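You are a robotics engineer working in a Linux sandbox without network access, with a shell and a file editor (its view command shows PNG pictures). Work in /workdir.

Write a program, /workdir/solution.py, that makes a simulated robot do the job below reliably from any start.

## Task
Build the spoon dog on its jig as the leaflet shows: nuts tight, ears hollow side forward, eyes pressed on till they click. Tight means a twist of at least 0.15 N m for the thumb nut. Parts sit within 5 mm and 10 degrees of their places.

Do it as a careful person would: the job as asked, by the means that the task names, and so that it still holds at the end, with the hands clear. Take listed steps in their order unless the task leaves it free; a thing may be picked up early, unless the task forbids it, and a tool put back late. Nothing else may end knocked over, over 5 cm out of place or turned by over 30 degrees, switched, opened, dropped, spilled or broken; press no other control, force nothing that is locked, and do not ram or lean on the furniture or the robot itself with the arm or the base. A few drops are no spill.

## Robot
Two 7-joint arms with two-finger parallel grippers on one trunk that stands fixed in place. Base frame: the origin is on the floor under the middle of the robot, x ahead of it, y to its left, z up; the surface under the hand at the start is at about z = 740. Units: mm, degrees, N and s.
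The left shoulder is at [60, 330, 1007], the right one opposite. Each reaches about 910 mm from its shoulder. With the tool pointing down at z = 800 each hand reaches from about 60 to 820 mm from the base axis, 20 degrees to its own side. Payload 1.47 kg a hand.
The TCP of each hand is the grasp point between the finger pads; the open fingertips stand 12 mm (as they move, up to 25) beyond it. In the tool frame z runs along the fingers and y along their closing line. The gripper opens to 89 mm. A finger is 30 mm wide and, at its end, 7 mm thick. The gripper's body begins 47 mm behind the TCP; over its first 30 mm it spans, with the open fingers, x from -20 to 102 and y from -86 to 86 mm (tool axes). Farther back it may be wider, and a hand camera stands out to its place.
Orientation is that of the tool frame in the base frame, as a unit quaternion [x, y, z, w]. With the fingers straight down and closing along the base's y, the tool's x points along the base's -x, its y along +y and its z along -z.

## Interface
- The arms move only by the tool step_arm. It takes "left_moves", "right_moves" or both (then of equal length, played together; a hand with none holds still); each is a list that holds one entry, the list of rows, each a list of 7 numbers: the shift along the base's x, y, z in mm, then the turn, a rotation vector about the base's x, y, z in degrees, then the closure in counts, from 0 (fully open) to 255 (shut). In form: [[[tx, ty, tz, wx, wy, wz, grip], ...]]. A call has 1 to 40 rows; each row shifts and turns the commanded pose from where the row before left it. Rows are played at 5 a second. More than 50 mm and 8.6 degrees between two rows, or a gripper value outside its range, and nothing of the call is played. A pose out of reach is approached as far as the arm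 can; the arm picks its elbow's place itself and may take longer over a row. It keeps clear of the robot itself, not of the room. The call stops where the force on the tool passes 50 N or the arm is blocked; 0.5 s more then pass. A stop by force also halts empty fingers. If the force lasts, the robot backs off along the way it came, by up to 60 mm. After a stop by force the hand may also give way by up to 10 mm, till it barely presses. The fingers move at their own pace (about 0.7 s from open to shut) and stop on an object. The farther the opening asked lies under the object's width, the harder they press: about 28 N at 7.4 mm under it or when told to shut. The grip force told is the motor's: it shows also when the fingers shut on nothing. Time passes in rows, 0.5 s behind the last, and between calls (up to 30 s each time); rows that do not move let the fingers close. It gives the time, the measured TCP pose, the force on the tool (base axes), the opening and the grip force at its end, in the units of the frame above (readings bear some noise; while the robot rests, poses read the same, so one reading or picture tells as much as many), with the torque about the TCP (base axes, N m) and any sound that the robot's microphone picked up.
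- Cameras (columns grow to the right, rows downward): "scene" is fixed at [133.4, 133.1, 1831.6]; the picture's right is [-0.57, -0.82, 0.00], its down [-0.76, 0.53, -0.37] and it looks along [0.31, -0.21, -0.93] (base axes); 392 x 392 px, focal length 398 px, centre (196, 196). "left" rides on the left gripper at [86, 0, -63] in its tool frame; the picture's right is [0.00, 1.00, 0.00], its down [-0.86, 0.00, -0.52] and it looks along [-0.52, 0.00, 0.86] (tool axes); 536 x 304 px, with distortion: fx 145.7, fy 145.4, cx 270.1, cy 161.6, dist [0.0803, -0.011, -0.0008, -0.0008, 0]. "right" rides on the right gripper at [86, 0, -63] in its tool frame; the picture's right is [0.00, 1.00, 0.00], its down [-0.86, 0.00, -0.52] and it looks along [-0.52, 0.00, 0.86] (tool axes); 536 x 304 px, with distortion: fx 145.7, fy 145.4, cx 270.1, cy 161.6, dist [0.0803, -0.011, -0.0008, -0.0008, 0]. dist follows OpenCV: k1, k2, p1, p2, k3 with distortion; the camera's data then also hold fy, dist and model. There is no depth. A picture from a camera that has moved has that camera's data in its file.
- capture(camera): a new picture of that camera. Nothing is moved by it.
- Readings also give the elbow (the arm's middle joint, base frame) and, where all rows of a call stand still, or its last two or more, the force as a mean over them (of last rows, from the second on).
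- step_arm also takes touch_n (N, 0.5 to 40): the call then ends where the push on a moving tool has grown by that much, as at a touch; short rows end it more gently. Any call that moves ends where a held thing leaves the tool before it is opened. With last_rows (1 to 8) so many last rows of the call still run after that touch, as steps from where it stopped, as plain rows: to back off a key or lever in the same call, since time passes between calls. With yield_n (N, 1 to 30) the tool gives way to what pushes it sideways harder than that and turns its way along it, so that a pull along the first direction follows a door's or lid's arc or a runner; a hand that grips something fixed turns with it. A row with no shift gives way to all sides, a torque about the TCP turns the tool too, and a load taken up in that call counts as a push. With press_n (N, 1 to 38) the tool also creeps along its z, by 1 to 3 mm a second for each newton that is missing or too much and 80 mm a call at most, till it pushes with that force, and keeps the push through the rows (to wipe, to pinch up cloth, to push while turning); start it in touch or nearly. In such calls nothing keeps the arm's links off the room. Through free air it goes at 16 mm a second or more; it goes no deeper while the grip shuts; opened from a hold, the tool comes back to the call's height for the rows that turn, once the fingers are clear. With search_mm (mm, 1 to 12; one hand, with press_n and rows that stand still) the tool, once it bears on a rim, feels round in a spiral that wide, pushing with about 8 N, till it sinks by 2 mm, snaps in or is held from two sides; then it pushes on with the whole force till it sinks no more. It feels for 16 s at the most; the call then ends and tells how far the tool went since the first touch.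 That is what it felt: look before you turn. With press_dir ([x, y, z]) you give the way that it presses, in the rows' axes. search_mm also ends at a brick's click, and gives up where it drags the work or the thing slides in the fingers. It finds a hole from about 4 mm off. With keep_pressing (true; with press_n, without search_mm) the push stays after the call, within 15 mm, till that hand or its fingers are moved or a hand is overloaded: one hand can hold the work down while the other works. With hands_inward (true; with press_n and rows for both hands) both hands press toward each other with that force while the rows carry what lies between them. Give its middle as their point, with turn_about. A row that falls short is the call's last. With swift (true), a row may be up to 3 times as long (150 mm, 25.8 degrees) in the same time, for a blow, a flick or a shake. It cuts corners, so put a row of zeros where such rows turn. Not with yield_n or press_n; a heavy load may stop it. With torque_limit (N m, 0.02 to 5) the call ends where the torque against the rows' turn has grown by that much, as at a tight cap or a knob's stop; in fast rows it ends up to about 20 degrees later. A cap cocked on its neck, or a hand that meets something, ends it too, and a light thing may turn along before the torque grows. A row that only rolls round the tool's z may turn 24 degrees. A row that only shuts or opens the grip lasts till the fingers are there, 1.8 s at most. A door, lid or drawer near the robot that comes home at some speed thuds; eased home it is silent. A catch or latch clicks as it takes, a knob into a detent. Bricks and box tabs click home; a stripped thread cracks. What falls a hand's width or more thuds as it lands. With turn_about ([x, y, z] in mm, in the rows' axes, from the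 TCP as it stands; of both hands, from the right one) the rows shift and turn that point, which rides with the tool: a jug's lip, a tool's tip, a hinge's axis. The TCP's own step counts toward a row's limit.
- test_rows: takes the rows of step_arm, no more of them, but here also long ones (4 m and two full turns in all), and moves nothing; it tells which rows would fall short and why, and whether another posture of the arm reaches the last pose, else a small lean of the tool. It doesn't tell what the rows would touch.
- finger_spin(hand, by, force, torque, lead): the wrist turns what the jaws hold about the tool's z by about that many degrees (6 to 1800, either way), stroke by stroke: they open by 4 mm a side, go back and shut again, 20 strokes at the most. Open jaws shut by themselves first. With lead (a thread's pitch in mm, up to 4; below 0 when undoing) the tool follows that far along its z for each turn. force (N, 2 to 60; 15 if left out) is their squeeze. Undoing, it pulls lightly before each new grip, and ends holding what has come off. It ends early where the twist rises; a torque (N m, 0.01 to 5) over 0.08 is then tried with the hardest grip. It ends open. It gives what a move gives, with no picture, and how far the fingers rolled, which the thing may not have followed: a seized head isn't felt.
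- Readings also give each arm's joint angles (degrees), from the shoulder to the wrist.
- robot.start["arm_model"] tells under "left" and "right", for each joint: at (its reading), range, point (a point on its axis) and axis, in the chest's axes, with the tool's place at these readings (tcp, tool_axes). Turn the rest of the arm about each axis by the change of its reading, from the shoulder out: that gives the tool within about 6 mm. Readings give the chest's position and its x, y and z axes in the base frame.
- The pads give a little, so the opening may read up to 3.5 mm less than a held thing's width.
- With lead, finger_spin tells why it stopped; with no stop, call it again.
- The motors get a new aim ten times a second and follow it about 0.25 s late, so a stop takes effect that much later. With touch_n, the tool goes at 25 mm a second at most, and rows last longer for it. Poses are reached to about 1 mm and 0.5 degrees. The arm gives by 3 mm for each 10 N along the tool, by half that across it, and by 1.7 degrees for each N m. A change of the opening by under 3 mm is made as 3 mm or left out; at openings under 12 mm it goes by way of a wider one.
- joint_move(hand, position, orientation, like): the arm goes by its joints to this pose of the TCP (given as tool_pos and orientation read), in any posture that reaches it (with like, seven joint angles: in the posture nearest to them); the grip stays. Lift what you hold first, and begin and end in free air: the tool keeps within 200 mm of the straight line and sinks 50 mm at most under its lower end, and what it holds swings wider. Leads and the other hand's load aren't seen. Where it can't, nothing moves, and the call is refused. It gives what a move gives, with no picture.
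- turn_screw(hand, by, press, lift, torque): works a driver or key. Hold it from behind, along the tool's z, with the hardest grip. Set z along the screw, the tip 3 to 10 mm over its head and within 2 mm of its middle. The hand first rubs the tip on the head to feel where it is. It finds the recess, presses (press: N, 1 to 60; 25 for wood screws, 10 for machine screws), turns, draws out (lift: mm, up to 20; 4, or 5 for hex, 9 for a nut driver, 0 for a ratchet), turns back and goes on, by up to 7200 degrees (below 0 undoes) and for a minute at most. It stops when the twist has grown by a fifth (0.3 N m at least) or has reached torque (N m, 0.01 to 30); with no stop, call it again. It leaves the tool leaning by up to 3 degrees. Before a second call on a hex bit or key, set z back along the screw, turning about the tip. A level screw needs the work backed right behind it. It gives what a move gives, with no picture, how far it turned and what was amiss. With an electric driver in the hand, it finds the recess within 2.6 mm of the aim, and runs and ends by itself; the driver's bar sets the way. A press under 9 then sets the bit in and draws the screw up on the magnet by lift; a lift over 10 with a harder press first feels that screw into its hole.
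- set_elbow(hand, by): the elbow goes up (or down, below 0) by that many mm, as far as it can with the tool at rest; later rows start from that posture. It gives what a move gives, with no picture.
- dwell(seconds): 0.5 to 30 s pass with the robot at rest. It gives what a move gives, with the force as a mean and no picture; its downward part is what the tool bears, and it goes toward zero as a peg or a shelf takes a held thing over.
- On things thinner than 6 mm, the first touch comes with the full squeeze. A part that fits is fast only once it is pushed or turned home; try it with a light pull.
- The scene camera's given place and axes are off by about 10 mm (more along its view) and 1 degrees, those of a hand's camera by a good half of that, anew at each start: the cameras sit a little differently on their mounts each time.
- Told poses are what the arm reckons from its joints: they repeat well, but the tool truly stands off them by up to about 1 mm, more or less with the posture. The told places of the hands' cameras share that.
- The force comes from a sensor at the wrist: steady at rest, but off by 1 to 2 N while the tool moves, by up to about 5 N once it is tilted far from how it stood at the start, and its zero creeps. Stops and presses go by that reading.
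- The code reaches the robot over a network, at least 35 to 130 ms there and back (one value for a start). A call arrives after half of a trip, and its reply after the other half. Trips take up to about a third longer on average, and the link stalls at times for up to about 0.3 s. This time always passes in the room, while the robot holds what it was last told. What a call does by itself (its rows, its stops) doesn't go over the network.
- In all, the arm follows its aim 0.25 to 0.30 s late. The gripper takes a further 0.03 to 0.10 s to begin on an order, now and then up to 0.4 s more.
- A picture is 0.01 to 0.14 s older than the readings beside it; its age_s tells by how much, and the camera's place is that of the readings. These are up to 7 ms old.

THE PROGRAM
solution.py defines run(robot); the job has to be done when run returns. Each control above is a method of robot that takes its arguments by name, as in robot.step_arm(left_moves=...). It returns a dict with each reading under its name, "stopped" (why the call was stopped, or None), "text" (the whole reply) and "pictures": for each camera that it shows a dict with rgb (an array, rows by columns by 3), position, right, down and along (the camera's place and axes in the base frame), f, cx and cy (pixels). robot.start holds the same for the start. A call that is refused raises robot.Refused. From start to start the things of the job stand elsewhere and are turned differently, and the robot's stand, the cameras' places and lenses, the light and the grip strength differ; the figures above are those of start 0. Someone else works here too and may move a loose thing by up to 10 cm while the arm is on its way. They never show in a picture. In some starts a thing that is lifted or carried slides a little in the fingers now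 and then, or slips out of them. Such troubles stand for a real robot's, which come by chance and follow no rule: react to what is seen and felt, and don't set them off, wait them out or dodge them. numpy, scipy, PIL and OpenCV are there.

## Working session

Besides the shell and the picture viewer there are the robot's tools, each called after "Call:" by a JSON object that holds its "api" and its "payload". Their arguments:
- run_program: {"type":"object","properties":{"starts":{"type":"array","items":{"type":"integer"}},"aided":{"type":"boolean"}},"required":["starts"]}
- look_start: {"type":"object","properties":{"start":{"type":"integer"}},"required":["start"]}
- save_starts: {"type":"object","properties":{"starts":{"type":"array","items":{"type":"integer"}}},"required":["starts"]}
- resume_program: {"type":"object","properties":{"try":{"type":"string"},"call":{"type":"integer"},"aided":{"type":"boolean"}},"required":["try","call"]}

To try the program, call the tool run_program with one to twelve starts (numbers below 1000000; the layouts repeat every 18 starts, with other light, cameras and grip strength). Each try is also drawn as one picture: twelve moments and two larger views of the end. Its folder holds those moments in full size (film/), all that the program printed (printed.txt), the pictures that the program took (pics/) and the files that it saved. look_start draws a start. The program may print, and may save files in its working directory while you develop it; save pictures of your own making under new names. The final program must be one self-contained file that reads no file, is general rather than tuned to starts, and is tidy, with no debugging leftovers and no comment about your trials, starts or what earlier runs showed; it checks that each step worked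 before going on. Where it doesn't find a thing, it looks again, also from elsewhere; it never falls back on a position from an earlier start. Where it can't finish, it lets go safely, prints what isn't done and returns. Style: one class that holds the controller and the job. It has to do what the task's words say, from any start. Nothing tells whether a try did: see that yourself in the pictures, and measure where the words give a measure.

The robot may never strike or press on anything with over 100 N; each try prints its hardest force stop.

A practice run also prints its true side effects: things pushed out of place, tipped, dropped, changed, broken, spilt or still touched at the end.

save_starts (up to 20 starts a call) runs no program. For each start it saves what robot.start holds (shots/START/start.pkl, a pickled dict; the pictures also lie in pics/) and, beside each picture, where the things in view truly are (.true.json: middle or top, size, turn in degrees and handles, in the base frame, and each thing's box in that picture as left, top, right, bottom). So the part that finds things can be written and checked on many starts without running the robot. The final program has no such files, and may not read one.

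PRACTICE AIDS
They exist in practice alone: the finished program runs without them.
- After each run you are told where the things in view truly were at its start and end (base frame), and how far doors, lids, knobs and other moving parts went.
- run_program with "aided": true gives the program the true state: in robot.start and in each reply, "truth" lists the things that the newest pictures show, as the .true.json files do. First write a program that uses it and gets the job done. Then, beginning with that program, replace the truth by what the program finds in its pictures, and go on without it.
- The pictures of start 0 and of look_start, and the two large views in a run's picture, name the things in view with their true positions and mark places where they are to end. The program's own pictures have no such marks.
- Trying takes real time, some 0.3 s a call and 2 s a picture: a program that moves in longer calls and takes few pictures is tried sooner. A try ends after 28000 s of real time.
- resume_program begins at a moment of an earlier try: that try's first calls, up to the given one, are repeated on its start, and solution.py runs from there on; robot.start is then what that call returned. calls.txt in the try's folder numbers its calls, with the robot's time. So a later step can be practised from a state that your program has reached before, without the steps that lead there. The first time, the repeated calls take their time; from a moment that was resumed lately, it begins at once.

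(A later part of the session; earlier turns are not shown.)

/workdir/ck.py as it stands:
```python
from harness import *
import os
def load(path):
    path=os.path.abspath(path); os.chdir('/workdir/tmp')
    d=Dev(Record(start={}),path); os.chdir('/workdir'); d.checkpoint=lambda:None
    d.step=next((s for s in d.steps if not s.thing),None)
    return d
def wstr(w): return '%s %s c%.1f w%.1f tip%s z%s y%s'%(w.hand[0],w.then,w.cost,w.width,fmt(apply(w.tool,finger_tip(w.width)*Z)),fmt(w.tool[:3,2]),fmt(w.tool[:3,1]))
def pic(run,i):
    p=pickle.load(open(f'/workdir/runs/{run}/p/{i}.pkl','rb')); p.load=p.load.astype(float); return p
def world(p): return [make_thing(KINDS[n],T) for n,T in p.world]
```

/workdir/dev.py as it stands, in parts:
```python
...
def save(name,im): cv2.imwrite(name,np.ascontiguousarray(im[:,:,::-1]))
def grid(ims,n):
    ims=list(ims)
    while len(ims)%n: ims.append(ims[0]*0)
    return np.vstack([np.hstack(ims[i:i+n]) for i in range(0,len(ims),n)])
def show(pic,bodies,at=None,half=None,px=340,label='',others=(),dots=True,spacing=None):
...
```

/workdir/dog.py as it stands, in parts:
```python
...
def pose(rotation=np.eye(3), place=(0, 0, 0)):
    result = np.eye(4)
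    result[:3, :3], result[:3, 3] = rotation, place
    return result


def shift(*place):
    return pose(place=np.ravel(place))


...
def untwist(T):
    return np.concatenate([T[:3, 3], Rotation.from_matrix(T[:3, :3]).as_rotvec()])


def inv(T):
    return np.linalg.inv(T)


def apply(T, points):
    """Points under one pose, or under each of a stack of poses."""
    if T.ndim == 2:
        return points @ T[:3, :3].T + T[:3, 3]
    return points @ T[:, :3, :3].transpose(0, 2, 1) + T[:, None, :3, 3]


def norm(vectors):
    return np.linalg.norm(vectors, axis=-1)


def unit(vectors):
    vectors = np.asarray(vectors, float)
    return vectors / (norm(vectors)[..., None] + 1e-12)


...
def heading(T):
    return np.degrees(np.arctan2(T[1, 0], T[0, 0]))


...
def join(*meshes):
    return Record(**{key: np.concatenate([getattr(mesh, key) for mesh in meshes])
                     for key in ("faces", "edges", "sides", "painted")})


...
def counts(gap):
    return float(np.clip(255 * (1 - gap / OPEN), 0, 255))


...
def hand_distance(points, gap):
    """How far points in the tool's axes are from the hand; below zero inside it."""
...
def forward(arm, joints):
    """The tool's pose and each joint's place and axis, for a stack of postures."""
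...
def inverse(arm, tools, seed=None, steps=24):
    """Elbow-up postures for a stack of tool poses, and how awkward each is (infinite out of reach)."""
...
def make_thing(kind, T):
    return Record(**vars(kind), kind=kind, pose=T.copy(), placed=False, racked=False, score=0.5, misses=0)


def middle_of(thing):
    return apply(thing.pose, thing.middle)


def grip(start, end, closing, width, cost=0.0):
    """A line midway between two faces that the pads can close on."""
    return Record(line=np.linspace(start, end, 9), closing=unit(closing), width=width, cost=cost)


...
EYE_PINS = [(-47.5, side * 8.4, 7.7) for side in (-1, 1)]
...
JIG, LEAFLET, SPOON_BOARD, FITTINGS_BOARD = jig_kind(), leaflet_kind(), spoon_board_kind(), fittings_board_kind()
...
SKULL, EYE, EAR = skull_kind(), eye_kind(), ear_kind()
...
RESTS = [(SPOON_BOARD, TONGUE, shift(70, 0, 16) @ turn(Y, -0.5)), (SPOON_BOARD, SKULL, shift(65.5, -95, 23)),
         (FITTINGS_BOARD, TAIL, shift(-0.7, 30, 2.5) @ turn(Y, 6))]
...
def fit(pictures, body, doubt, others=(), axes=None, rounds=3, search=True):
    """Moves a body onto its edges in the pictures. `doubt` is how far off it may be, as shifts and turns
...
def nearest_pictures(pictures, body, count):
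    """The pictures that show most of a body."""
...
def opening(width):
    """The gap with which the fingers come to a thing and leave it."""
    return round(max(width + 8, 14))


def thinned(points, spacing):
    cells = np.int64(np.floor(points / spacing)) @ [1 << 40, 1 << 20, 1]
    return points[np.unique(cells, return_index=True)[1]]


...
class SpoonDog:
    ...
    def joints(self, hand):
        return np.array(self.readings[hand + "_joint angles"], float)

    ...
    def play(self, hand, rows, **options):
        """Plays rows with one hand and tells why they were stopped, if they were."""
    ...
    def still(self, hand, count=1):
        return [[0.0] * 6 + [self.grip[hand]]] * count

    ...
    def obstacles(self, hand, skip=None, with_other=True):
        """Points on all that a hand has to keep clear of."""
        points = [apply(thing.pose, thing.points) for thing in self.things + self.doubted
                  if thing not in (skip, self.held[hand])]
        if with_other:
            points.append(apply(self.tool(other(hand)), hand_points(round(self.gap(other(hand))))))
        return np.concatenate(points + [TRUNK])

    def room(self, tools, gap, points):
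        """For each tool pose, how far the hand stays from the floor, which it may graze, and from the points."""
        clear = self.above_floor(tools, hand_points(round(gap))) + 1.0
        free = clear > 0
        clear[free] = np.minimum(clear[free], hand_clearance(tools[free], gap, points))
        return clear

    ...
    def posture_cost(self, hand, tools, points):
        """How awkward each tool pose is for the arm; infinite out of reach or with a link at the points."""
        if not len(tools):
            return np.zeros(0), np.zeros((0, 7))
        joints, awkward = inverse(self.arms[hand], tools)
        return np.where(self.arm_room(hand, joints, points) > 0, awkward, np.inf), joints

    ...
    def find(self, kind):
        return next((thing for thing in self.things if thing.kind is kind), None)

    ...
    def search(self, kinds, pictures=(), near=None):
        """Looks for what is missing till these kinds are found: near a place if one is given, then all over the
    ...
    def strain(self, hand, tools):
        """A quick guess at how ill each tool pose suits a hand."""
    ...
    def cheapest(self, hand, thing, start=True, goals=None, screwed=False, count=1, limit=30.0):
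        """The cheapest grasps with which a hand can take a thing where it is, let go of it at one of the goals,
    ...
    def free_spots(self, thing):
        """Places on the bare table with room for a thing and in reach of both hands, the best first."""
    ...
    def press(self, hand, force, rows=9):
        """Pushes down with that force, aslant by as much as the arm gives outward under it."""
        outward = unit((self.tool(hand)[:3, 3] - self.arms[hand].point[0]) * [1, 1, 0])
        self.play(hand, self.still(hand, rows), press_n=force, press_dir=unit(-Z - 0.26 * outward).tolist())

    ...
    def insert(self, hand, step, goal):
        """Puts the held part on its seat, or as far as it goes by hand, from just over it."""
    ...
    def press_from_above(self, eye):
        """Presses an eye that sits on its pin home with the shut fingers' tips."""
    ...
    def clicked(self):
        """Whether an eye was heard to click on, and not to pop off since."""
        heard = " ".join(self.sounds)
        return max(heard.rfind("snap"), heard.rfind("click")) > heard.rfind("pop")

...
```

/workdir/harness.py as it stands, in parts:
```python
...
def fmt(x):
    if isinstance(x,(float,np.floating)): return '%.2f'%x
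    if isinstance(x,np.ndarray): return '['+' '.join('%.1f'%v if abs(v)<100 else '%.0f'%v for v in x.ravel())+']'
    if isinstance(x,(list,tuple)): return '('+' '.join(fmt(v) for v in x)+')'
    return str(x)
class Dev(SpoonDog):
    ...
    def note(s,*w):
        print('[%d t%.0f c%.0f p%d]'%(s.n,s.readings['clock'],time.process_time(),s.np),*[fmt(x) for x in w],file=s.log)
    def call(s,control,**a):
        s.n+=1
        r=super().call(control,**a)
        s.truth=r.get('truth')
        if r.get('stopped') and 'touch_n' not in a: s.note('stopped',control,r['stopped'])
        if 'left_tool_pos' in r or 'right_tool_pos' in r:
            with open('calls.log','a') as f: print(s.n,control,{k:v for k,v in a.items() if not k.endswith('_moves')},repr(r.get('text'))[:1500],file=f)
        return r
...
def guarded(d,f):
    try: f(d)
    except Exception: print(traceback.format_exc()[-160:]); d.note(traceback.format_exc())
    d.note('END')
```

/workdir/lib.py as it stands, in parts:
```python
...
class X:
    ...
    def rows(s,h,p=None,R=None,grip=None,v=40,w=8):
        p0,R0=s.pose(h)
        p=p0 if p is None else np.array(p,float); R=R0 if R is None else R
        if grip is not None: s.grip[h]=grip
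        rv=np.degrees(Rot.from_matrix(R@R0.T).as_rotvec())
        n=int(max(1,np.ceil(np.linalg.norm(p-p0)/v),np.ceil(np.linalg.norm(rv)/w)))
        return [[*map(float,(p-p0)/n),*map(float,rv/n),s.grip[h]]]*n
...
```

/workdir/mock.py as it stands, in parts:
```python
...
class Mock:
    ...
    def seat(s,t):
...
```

```bash
cd /workdir && cat > tmp/v1.py <<'EOF'
from ck import *
from dev import show,grid,save,gam
ims=[]
for i in (194,195,196,197,198,199,200,201):
    p=pic('022_start9',i); w=world(p); sk=[t for t in w if t.kind is SKULL][0]
    at=apply(sk.pose,np.array(EYE_PINS[1])+[0,-4,5])
    ims.append(show(p,[sk]+[t for t in w if t.kind is EYE],at,22,260,f'{i} {p.hand}',dots=i in(195,199)))
save('tmp/v1.png',grid(ims,4))
ims=[]
for i in (260,261,262,263):
    p=pic('022_start4',i); w=world(p)
    ims.append(show(p,[],np.array([528,-78,770.]),70,260,f'{i} {p.hand}'))
print([ (t.name,fmt(t.pose[:3,3]),heading(t.pose)) for t in world(pic('022_start4',264)) if 'fitt' in t.name or t.name=='ear'])
p=pic('022_start4',276); w=world(p); b=[t for t in w if t.kind is FITTINGS_BOARD][0]
pics=[pic('022_start4',i) for i in range(257,276)]
for i,(bd,k,rest) in enumerate(RESTS):
    if k is EAR:
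        t=make_thing(k,b.pose@rest); m=middle_of(t); n=nearest_pictures(pics[3:7],t,4)
        print(m,fit(n,t,np.array([1,1,.5,1,1,1]),w),middle_of(t),t.marks,len(n))
        t=make_thing(k,b.pose@rest); print(fit(n,t,np.array([1.5,1.5,1,3,6,3]),w),middle_of(t),untwist(inv(b.pose@rest)@t.pose)[3:]*57.3)
save('tmp/v2.png',grid(ims,4))
EOF
./py tmp/v1.py && python3 -c "
import cv2,numpy as np
a=cv2.imread('/workdir/tmp/v1.png');b=cv2.imread('/workdir/tmp/v2.png');cv2.imwrite('/workdir/tmp/v1.png',np.vstack([a,b]))"
```

```text
[('ear', '[604 283 894]', np.float64(-89.54774791505933)), ('fittings board', '[494 -126 750]', np.float64(-95.83422479776347))]
[533.22 -33.4  780.3 ] 0.11537463413482958 [532.71 -34.08 779.99] 189 4
0.15742529822129292 [532.85 -32.24 777.35] [ 0.38  3.12 -5.87]
[528.14 -83.14 780.29] 0.2683301978428483 [529.06 -79.52 780.61] 190 4
0.529417608893769 [528.47 -78.71 779.92] [-2.   -9.98 -1.43]
```

View /workdir/tmp/v1.png

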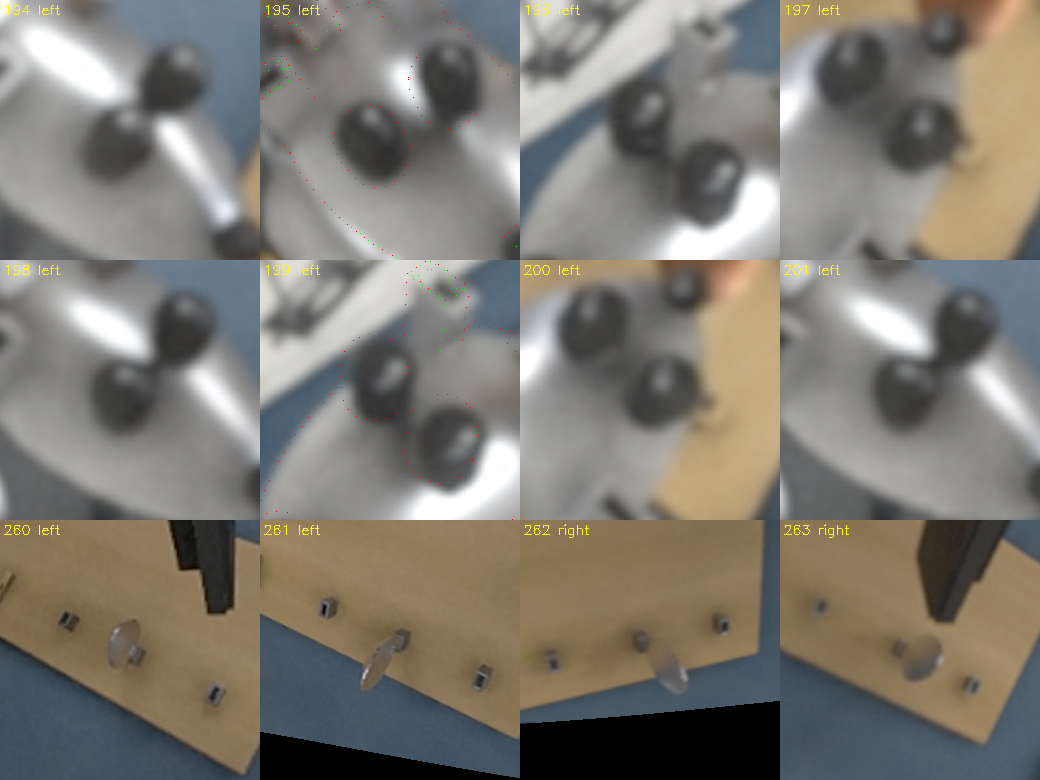

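```bash
cd /workdir && cat > tmp/v2.py <<'EOF'
from ck import *
import glob
for run in ('022_start9','022_start12','022_start4'):
    n=len(glob.glob(f'runs/{run}/p/*.pkl')); last=None
    for i in range(170,n):
        p=pic(run,i)
        e=sorted([(tuple(t['centre']),t.get('tilt')) for t in (p.truth or []) if 'eye' in t['name'] and t['centre'][2]>900 and t['centre'][2]<910])
        sk=[(tuple(t['centre']),t.get('tilt')) for t in (p.truth or []) if 'skull' in t['name']]
        if e and e!=last and 'eye' in p.tag: print(run,i,p.n,e,sk); last=e
print([t for t in pic('022_start9',199).truth if 'eye' in t['name']])
EOF
./py tmp/v2.py; ./cl 022_start9 674 679 left | cut -c1-220
```

```text
022_start9 194 684 [((529.0, 105.0, 905.0), 0)] [((521.0, 95.0, 895.0), 0)]
022_start9 196 702 [((528.0, 105.0, 905.0), 0)] [((520.0, 95.0, 895.0), 0)]
022_start9 197 705 [((511.0, 105.0, 904.0), 0), ((528.0, 105.0, 905.0), 0)] [((520.0, 95.0, 895.0), 0)]
022_start9 198 708 [((528.0, 105.0, 905.0), 0)] [((520.0, 95.0, 895.0), 0)]
022_start9 199 724 [((527.0, 105.0, 905.0), 0)] [((519.0, 95.0, 895.0), 0)]
022_start9 200 727 [((510.0, 105.0, 904.0), 0), ((527.0, 105.0, 905.0), 0)] [((519.0, 95.0, 895.0), 0)]
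022_start9 201 730 [((527.0, 105.0, 905.0), 0)] [((519.0, 95.0, 895.0), 0)]
022_start12 216 702 [((462.0, 205.0, 905.0), 0)] [((470.0, 195.0, 895.0), 0)]
022_start12 226 752 [((479.0, 205.0, 905.0), 0)] [((470.0, 195.0, 895.0), 0)]
022_start4 235 811 [((611.0, 305.0, 905.0), 0)] [((620.0, 295.0, 895.0), 0)]
022_start4 240 839 [((611.0, 305.0, 904.0), 0)] [((620.0, 295.0, 895.0), 0)]
022_start4 245 863 [((610.0, 305.0, 904.0), 0)] [((619.0, 295.0, 895.0), 0)]
[{'name': 'bead eye', 'centre': [527.0, 105.0, 905.0], 'size': [12.0, 12.0, 13.0], 'yaw': -179.0, 'tilt': 0, 'foot_top_z': [898.0, 911.0]}]
674 step_arm {'touch_n': 3.0} " tool_pos: [537.0, 112.9, 924.3] ft_force: [0.1, 0.4, 0.4] finger_gap: 11.5 stopped in row 10 (left hand): the force on the tool changed by as much as was asked; the commanded pose now lies

675 step_arm {'press_n': 12, 'press_dir': [-0.22897529782521875, 0.10435472 tool_pos: [537.8, 112.9, 923.8] ft_force: [-0.5, 0.8, 12.2] finger_gap: 11.5
676 step_arm {'press_n': 18, 'press_dir': [-0.22904123404896135, 0.10420992 tool_pos: [537.8, 113.0, 923.7] ft_force: [-1.2, 1.4, 19.1] finger_gap: 11.5
677 step_arm {'press_n': 23, 'press_dir': [-0.22905930934631408, 0.10417018 tool_pos: [537.7, 113.1, 923.4] ft_force: [-0.8, 1.6, 23.9] finger_gap: 11.5
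678 step_arm {'press_n': 28, 'press_dir': [-0.2290691648313422, 0.104148514 tool_pos: [537.4, 113.1, 919.8] ft_force: [-1.1, 1.8, 30.1] finger_gap: 11.5
679 step_arm {'press_n': 5, 'press_dir': [-0.22904449184024223, 0.104202764 tool_pos: [537.0, 112.9, 920.2] ft_force: [0.1, 0.4, 5.5] finger_gap: 11.5
```

```bash
cd /workdir && cat > tmp/v3.py <<'EOF'
import re,sys,numpy as np
from scipy.spatial.transform import Rotation as R
for run,ns in (('022_start9',(629,631,632,634,635,670,674,677,691,692,695,696,713,717,718,735,739)),):
  for l in open(f'/workdir/runs/{run}/calls.log'):
    n=int(l.split()[0])
    if n in ns:
        h='right' if n<640 else 'left'
        g=lambda k:np.array(eval(re.search(h+'_'+k+r': (\[.*?\])',l).group(1)))
        M=R.from_quat(g('orientation')).as_matrix()
        print(n,g('tool_pos'),'x',M[:,0].round(2),'z',M[:,2].round(2),'F',g('ft_force'),'T',g('ft_torque'))
EOF
python3 tmp/v3.py; grep -n "^69[25] " runs/022_start9/calls.log | cut -c1-1200 | tail -1
```

```text
629 [505.1 116.4 927.7] x [-0.7   0.71 -0.03] z [ 0.02 -0.02 -1.  ] F [-0.5  0.1  0.5] T [-0.04 -0.12  0.02]
631 [504.8 112.5 924.5] x [-0.7   0.71 -0.03] z [ 0.02 -0.02 -1.  ] F [-0.6 -0.1  1.1] T [ 0.01 -0.13  0.01]
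632 [503.9 112.1 923.8] x [-0.7   0.71 -0.03] z [ 0.03 -0.01 -1.  ] F [ 0.   2.5 12.3] T [-0.08 -0.24  0.03]
634 [503.2 112.2 922.7] x [-0.7   0.71 -0.03] z [ 0.04 -0.   -1.  ] F [ 3.3  4.4 21.7] T [-0.06 -0.35  0.06]
635 [504.1 112.  923. ] x [-0.7   0.71 -0.03] z [ 0.02 -0.02 -1.  ] F [-1.8  1.1  5.1] T [ 0.02 -0.14  0.  ]
670 [537.2 116.4 927.4] x [ 0.7   0.71 -0.01] z [-0.02  0.   -1.  ] F [0.  0.4 0.4] T [-0.09  0.04  0.01]
674 [537.  112.9 924.3] x [ 0.7   0.71 -0.01] z [-0.02  0.   -1.  ] F [0.1 0.4 0.4] T [-0.07  0.03  0.01]
677 [537.7 113.1 923.4] x [ 0.7   0.71 -0.01] z [-0.   -0.01 -1.  ] F [-0.8  1.6 23.9] T [-0.26  0.27 -0.02]
691 [ 354.2  466.4 1088. ] x [-0.14  0.99  0.  ] z [ 0.  0. -1.] F [ 0.3  0.4 -0.3] T [-0.09  0.05  0.  ]
692 [ 354.   466.4 1088.1] x [-0.14  0.99  0.  ] z [ 0.  0. -1.] F [ 0.4  0.5 -0.5] T [-0.1   0.06  0.  ]
695 [ 353.6  466.3 1088.2] x [-0.14  0.99  0.  ] z [ 0.  0. -1.] F [ 0.2  0.3 -0.4] T [-0.07  0.04  0.  ]
696 [ 354.1  466.4 1088. ] x [-0.14  0.99  0.  ] z [ 0.  0. -1.] F [ 0.2  0.3 -0.4] T [-0.07  0.03  0.  ]
713 [ 351.9  466.2 1088. ] x [-0.13  0.99 -0.  ] z [ 0. -0. -1.] F [ 0.2  0.4 -0.4] T [-0.09  0.04  0.  ]
717 [ 351.5  466.2 1088.4] x [-0.13  0.99 -0.  ] z [ 0. -0. -1.] F [ 0.2  0.6 -0.5] T [-0.11  0.04  0.  ]
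718 [ 352.   466.3 1088.1] x [-0.13  0.99 -0.  ] z [ 0. -0. -1.] F [ 0.2  0.3 -0.3] T [-0.07  0.05  0.  ]
735 [ 353.3  466.9 1088.4] x [-0.14  0.99 -0.  ] z [ 0. -0. -1.] F [ 0.4  0.3 -0.6] T [-0.07  0.07  0.01]
739 [ 352.7  466.6 1088.7] x [-0.14  0.99 -0.  ] z [ 0. -0. -1.] F [ 0.5  0.3 -0.6] T [-0.06  0.08  0.01]
499:695 step_arm {'press_n': 38, 'press_dir': [-0.1843858027157278, -0.17123513398487808, -0.9678225067873355]} "clock: 1936.1\nleft_tool_pos: [353.6, 466.3, 1088.2]\nleft_orientation: [0.655, 0.755, 0.001, 0.0]\nleft_ft_force: [0.2, 0.3, -0.4]\nleft_mean force: [0.23, 0.38, -0.46]\nleft_ft_torque: [-0.07, 0.04, 0.0]\nleft_finger_gap: 19.4\nleft_gripper_force: 0.0\nleft_joint angles: [-1.0, -31.7, -17.2, 124.7, -9.1, 85.8, 83.0]\nleft_elbow: [-50.8, 344.2, 1282.9]\nright_tool_pos: [526.3, 104.6, 932.6]\nright_orientation: [0.793, 0.608, 0.019, -0.002]\nright_ft_force: [4.4, 0.8, 38.5]\nright_mean force: [4.17, 0.58, 37.27]\nright_ft_torque: [0.01, -0.31, 0.01]\nright_finger_gap: 0.0\nright_gripper_force: 21.9\nright_joint angles: [0.3, 61.6, 80.5, 73.3, -61.1, 87.9, -3.8]\nright_elbow: [321.8, -276.9, 1138.9]\nright joints allow a turn about the tool's z of: [190.0, -170.0]\nchest position: [-0.3, 0.1, 1007.3]\nchest axes: [[1.0, 0.0, 0.0005], [0.0, 1.0, 0.0001], [-0.0005, -0.0001, 1.0]]"
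```

```bash
cd /workdir && cat > tmp/v4.py <<'EOF'
import re,sys,glob
from ck import *
for run in sys.argv[1:]:
  d=load(sorted(glob.glob(f'runs/{run}/c[0-9]*.pkl'))[0]); rows={h:[] for h in HANDS}
  for l in open(f'/workdir/runs/{run}/calls.log'):
    n=int(l.split()[0])
    for h in HANDS:
        try:
            g=lambda k:np.array(eval(re.search(h+'_'+k+r': (\[.*?\])',l).group(1)))
            rows[h].append((n,pose(Rotation.from_quat(g('orientation')).as_matrix(),g('tool_pos')),g('joint angles')))
        except AttributeError: pass
  for h in HANDS:
    T=np.array([r[1] for r in rows[h]]); Q=np.array([r[2] for r in rows[h]]); q,c=inverse(d.arms[h],T)
    e=norm(forward(d.arms[h],q)[1][:,3]-forward(d.arms[h],Q)[1][:,3])
    print(run,h,'elbow off pct',np.percentile(e,[50,75,90,99]).round(),' '.join('%d'%v for v in e[::len(e)//25]))
EOF
./py tmp/v4.py 022_start9 022_start4 022_start12 021_start0; grep -h "\] press\|heard snap\|\] tips" runs/022_start4/log.txt runs/022_start12/log.txt | sed 's/^\[[^]]*\] //' | tr '\n' ';' | cut -c1-1500
```

```text
022_start9 left elbow off pct [34. 57. 63. 96.] 6 12 63 35 31 25 58 95 33 62 49 33 60 4 54 0 8 8 38 1 26 49 78 1 1 9
022_start9 right elbow off pct [ 47. 238. 291. 368.] 206 157 5 11 23 10 25 0 23 14 43 28 41 3 12 47 264 293 224 365 255 194 367 277 291 236
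022_start4 left elbow off pct [ 24.  69. 170. 378.] 178 66 6 27 16 99 22 41 60 280 193 151 115 7 1 6 32 14 12 77 17 5 19 30 1 29
022_start4 right elbow off pct [ 61. 109. 130. 235.] 125 166 15 81 82 5 52 12 79 69 19 107 233 171 126 67 46 105 98 67 124 114 86 1 24 0
022_start12 left elbow off pct [ 19.  43.  79. 165.] 3 29 14 86 33 44 39 56 42 152 96 77 23 32 19 19 3 10 43 29 2 1 0 2 28 54
022_start12 right elbow off pct [ 49.  98. 122. 160.] 193 160 2 13 135 125 38 66 21 15 57 1 45 50 121 16 17 49 46 58 7 7 97 113 113 108
021_start0 left elbow off pct [ 32.  45.  59. 212.] 3 5 10 10 15 11 44 44 44 44 44 44 44 43 43 17 13 88 0 23 0 11 8 2 13 1 17
021_start0 right elbow off pct [ 56.  60.  68. 205.] 205 183 59 59 49 49 20 38 10 27 18 27 45 2 3 55 55 40 68 59 59 59 59 59 59 59 60
press 12 -0.90 (-0.20 -1.40 11.80);press 18 -1.20 (0.20 -1.20 18.70);press 23 -1.30 (-1.20 -0.60 23.80);press 28 -6.70 (-1.10 -0.70 28.20);tips [0.2 0.1 1.5];press 15 -0.70 (-0.50 -0.60 15.80);press 24 -1.00 (-0.10 -0.50 24.70);heard snap;press 31 -2.10 (-1.50 0.50 32.10);press 12 -0.50 (0.70 -0.60 12.50);press 18 -0.60 (1.20 -0.30 18.10);heard snap;press 23 -2.10 (1.20 -0.20 22.90);press 12 -0.90 (-1.80 2.00 12.20);press 18 -1.30 (-2.00 1.70 18.60);press 23 -4.40 (-0.20 0.80 22.10);tips [0.2 0.5 1.4];press 15 -1.30 (-0.20 0.70 15.30);heard snap;press 24 -2.30 (-1.50 2.50 26.30);press 12 -0.60 (0.80 0.40 12.20);press 18 -0.70 (0.00 0.50 18.20);press 23 -4.30 (0.70 1.20 21.90);tips [0.4 -0.7 1.6];press 15 -0.80 (-0.40 0.70 15.50);heard snap;press 24 -2.20 (-1.70 2.30 25.90);
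```

```bash
cd /workdir && cat > tmp/v5.py <<'EOF'
from ck import *
import time
d=load('runs/022_start5/c141.pkl'); t=d.find(SPINE); h='left'
goals=d.jig.pose@d.step.seat@SPINE.likes
tool=goals[0]@inv(t.in_hand); print('in tool z',tool[:3,2],'y',tool[:3,1],'strain',d.strain(h,tool[None]),'misses',t.misses)
pts=d.obstacles(h,t,False)
for back in (0,25): print('room',d.room((tool@shift(0,0,-back))[None],opening(t.width),pts), d.posture_cost(h,(tool@shift(0,0,-back))[None],thinned(pts,12.)))
print([wstr(w) for w in d.cheapest(h,t,True,goals)], d.free_spots(t))
P=apply(inv(tool),pts); dd=hand_distance(P,opening(t.width)); print(dd.min(),P[dd.argmin()],apply(inv(d.jig.pose),pts[dd.argmin()]))
d=load('runs/022_start10/c131.pkl'); t=d.find(SPINE)
print(d.jig.pose[:3,3],d.find(LEAFLET).pose[:3,3],t.pose,d.free_spots(t))
for h in HANDS: print(h,[wstr(w) for w in d.cheapest(h,t,count=3)])
EOF
./py tmp/v5.py
```

```text
in tool z [-0.   0.4 -0.9] y [-1.  0.  0.] strain [0.8] misses 1
room [25.] (array([0.]), array([[ 41.6,  49.8,  -2.9,  61. , -15.3,  87. , -48.4]]))
room [25.] (array([0.3]), array([[ 42.3,  51.5,  -3. ,  54.2, -15. ,  92. , -49.1]]))
[] []
26.21884 [40.6 -3.1  4. ] [93.1  2.9 87.4]
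[670.4 253.2 752.2] [800.6 242.9 740. ] [[  0.2  -0.6   0.8 713.8]
 [ -1.    0.    0.2 245.5]
 [ -0.2  -0.8  -0.6 779.1]
 [  0.    0.    0.    1. ]] []
left []
right []
```

```bash
cd /workdir
ls runs/022_start9/c6*.pkl; cat > tmp/x5.py <<'EOF'
from harness import *
def go(d):
    step=[s for s in d.steps if s.name=='right eye'][0]; eye=d.held['left']; d.held['left']=None; eye.placed=True; step.thing=eye
    eye.pose=d.find(SKULL).pose@step.seat; d.grip['left']=counts(19.4); d.grip['right']=counts(20)
    h='right'
    def F(): return np.array(d.readings[h+'_ft_force'])
    def ptc(hand,forces):
        z=F(); d.note('zero',z,d.joints(h))
        for force in (20,28,36):
            d.press(h,force); d.note('press',force,d.tool(h)[:3,3],F()-z)
            outward = unit((d.tool(hand)[:3, 3] - d.arms[hand].point[0]) * [1, 1, 0])
            for m in ((1.2,0),(-1.2,0),(-1.2,0),(1.2,0),(0,1.2),(0,-1.2),(0,-1.2),(0,1.2)):
                if d.clicked(): break
                d.play(h,[[*m,0,0,0,0,d.grip[h]]]+d.still(h,2),press_n=force,press_dir=unit(-Z-.26*outward).tolist())
                d.note('   move',m,d.tool(h)[:3,3],F()-z)
            if d.clicked(): break
        d.press(h,5,12)
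    d.press_till_click=ptc
    d.note('elbow',d.readings['right_elbow'],d.tool(h)[:3,3])
    r=d.call('set_elbow',hand=h,by=200); d.note('elbow',d.readings['right_elbow'],d.tool(h)[:3,3],d.joints(h),r['stopped'],r['text'][-200:])
    d.press_from_above(eye)
EOF
cat > solution.py <<'EOF'
import sys
sys.path.insert(0,'/workdir'); sys.path.insert(0,'/workdir/tmp')
RESUME='/workdir/runs/022_start9/c653.pkl'
def run(robot):
    from harness import Dev,guarded
    import x5
    guarded(Dev(robot,RESUME),x5.go)
EOF
```

```text
runs/022_start9/c602.pkl
runs/022_start9/c614.pkl
runs/022_start9/c64.pkl
runs/022_start9/c641.pkl
runs/022_start9/c653.pkl
```

Call:
{"api": "resume_program", "payload": {"try": "022_start9", "call": 699, "aided": true}}

```text
start 9: the program ran to its end; ended at 1975 s after 19 calls; force stops 0; side effects: none; picture: runs/023_start9/film.png
truly, at the start (base frame, mm): spoon spine middle [434.0, 6.0, 766.0], turned -146.0 degrees; spoon tongue middle [455.0, 273.0, 768.0], turned -82.0 degrees; spoon skull middle [363.0, 249.0, 779.0], turned -82.0 degrees; right hind leg middle [350.0, -110.0, 791.0], turned 27.0 degrees; left hind leg middle [741.0, -324.0, 795.0], turned -141.0 degrees; right front leg middle [519.0, -223.0, 791.0], turned 60.0 degrees; left front leg middle [563.0, -395.0, 795.0], turned -171.0 degrees; spoon ear middle [394.0, -215.0, 780.0], turned -87.0 degrees; spoon ear middle [397.0, -265.0, 780.0], turned -87.0 degrees; spoon tail middle [400.0, -326.0, 793.0], turned -87.0 degrees; spacer ring middle [402.0, -370.0, 759.0], turned -87.0 degrees; spacer ring middle [404.0, -415.0, 759.0], turned -87.0 degrees; thumb nut middle [521.0, -137.0, 761.0], turned -52.0 degrees; thumb nut middle [355.0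, -374.0, 759.0], turned -177.0 degrees; thumb nut middle [355.0, -311.0, 759.0], turned 40.0 degrees; bead eye middle [275.0, -265.0, 746.0], turned -103.0 degrees
truly, at the end (base frame, mm): spoon spine middle [520.0, 4.0, 869.0], turned -90.0 degrees; spoon tongue middle [517.0, 111.0, 884.0], turned -88.0 degrees; spoon skull middle [519.0, 95.0, 895.0], turned -89.0 degrees; right hind leg middle [541.0, -78.0, 803.0], turned -86.0 degrees; left hind leg middle [499.0, -79.0, 807.0], turned -90.0 degrees; right front leg middle [540.0, 35.0, 803.0], turned -88.0 degrees; left front leg middle [497.0, 34.0, 807.0], turned -89.0 degrees; spoon ear middle [398.0, -232.0, 780.0], turned -89.0 degrees; spoon ear middle [399.0, -282.0, 780.0], turned -89.0 degrees; spoon tail middle [518.0, -134.0, 886.0], turned -90.0 degrees; spacer ring middle [520.0, -97.0, 865.0], turned 27.0 degrees; spacer ring middle [520.0, 3.0, 865.0], turned -89.0 degrees; thumb nut middle [519.0, 57.0, 907.0], turned -160.0 degrees; thumb nut middle [520.0, -97.0, 877.0], turned -147.0 degrees; thumb nut middle [520.0, 3.0, 877.0], turned -22.0 degrees; bead eye middle [528.0, 105.0, 904.0], turned -180.0 degrees
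```

```bash
cd /workdir; sed 's/^\[[^]]*\] //' runs/023_start9/log.txt | cut -c1-260
```

```text
elbow (312.00 -253.90 1147.00) [529 105 964]
elbow (242.90 -212.00 1210.00) [529 105 964] [27.2 37.6 24.8 67.6 -15.2 77.9 -24.1] None right_elbow: [242.9, -212.0, 1210.0]
right hand out of reach, approached as far as the arm can: row 1
chest position: [0.2, 0.2, 1007.3]
chest axes: [[1.0, 0.0, 0.0], [0.0, 1.0, 0.0], [0.0, 0.0, 1.0]]
tips [0.3 0.1 1.0]
zero [-0.4 -0.4 1.3] [26.5 38.1 24.6 71.7 -15.6 73.4 -23.7]
press 20 [529 104 934] [0.2 0.6 19.6]
   move (1.20 0) [529 104 934] [-1.0 0.7 19.4]
   move (-1.20 0) [529 104 934] [1.0 1.4 19.2]
   move (-1.20 0) [528 104 933] [1.9 1.8 19.3]
   move (1.20 0) [529 104 934] [1.1 0.9 18.1]
   move (0 1.20) [529 105 934] [0.7 0.0 19.3]
   move (0 -1.20) [529 105 934] [0.2 0.8 19.5]
   move (0 -1.20) [528 104 933] [0.9 2.2 18.2]
   move (0 1.20) [529 104 934] [0.4 0.8 19.5]
heard snap
press 28 [529 104 932] [0.7 0.7 27.5]
END
```

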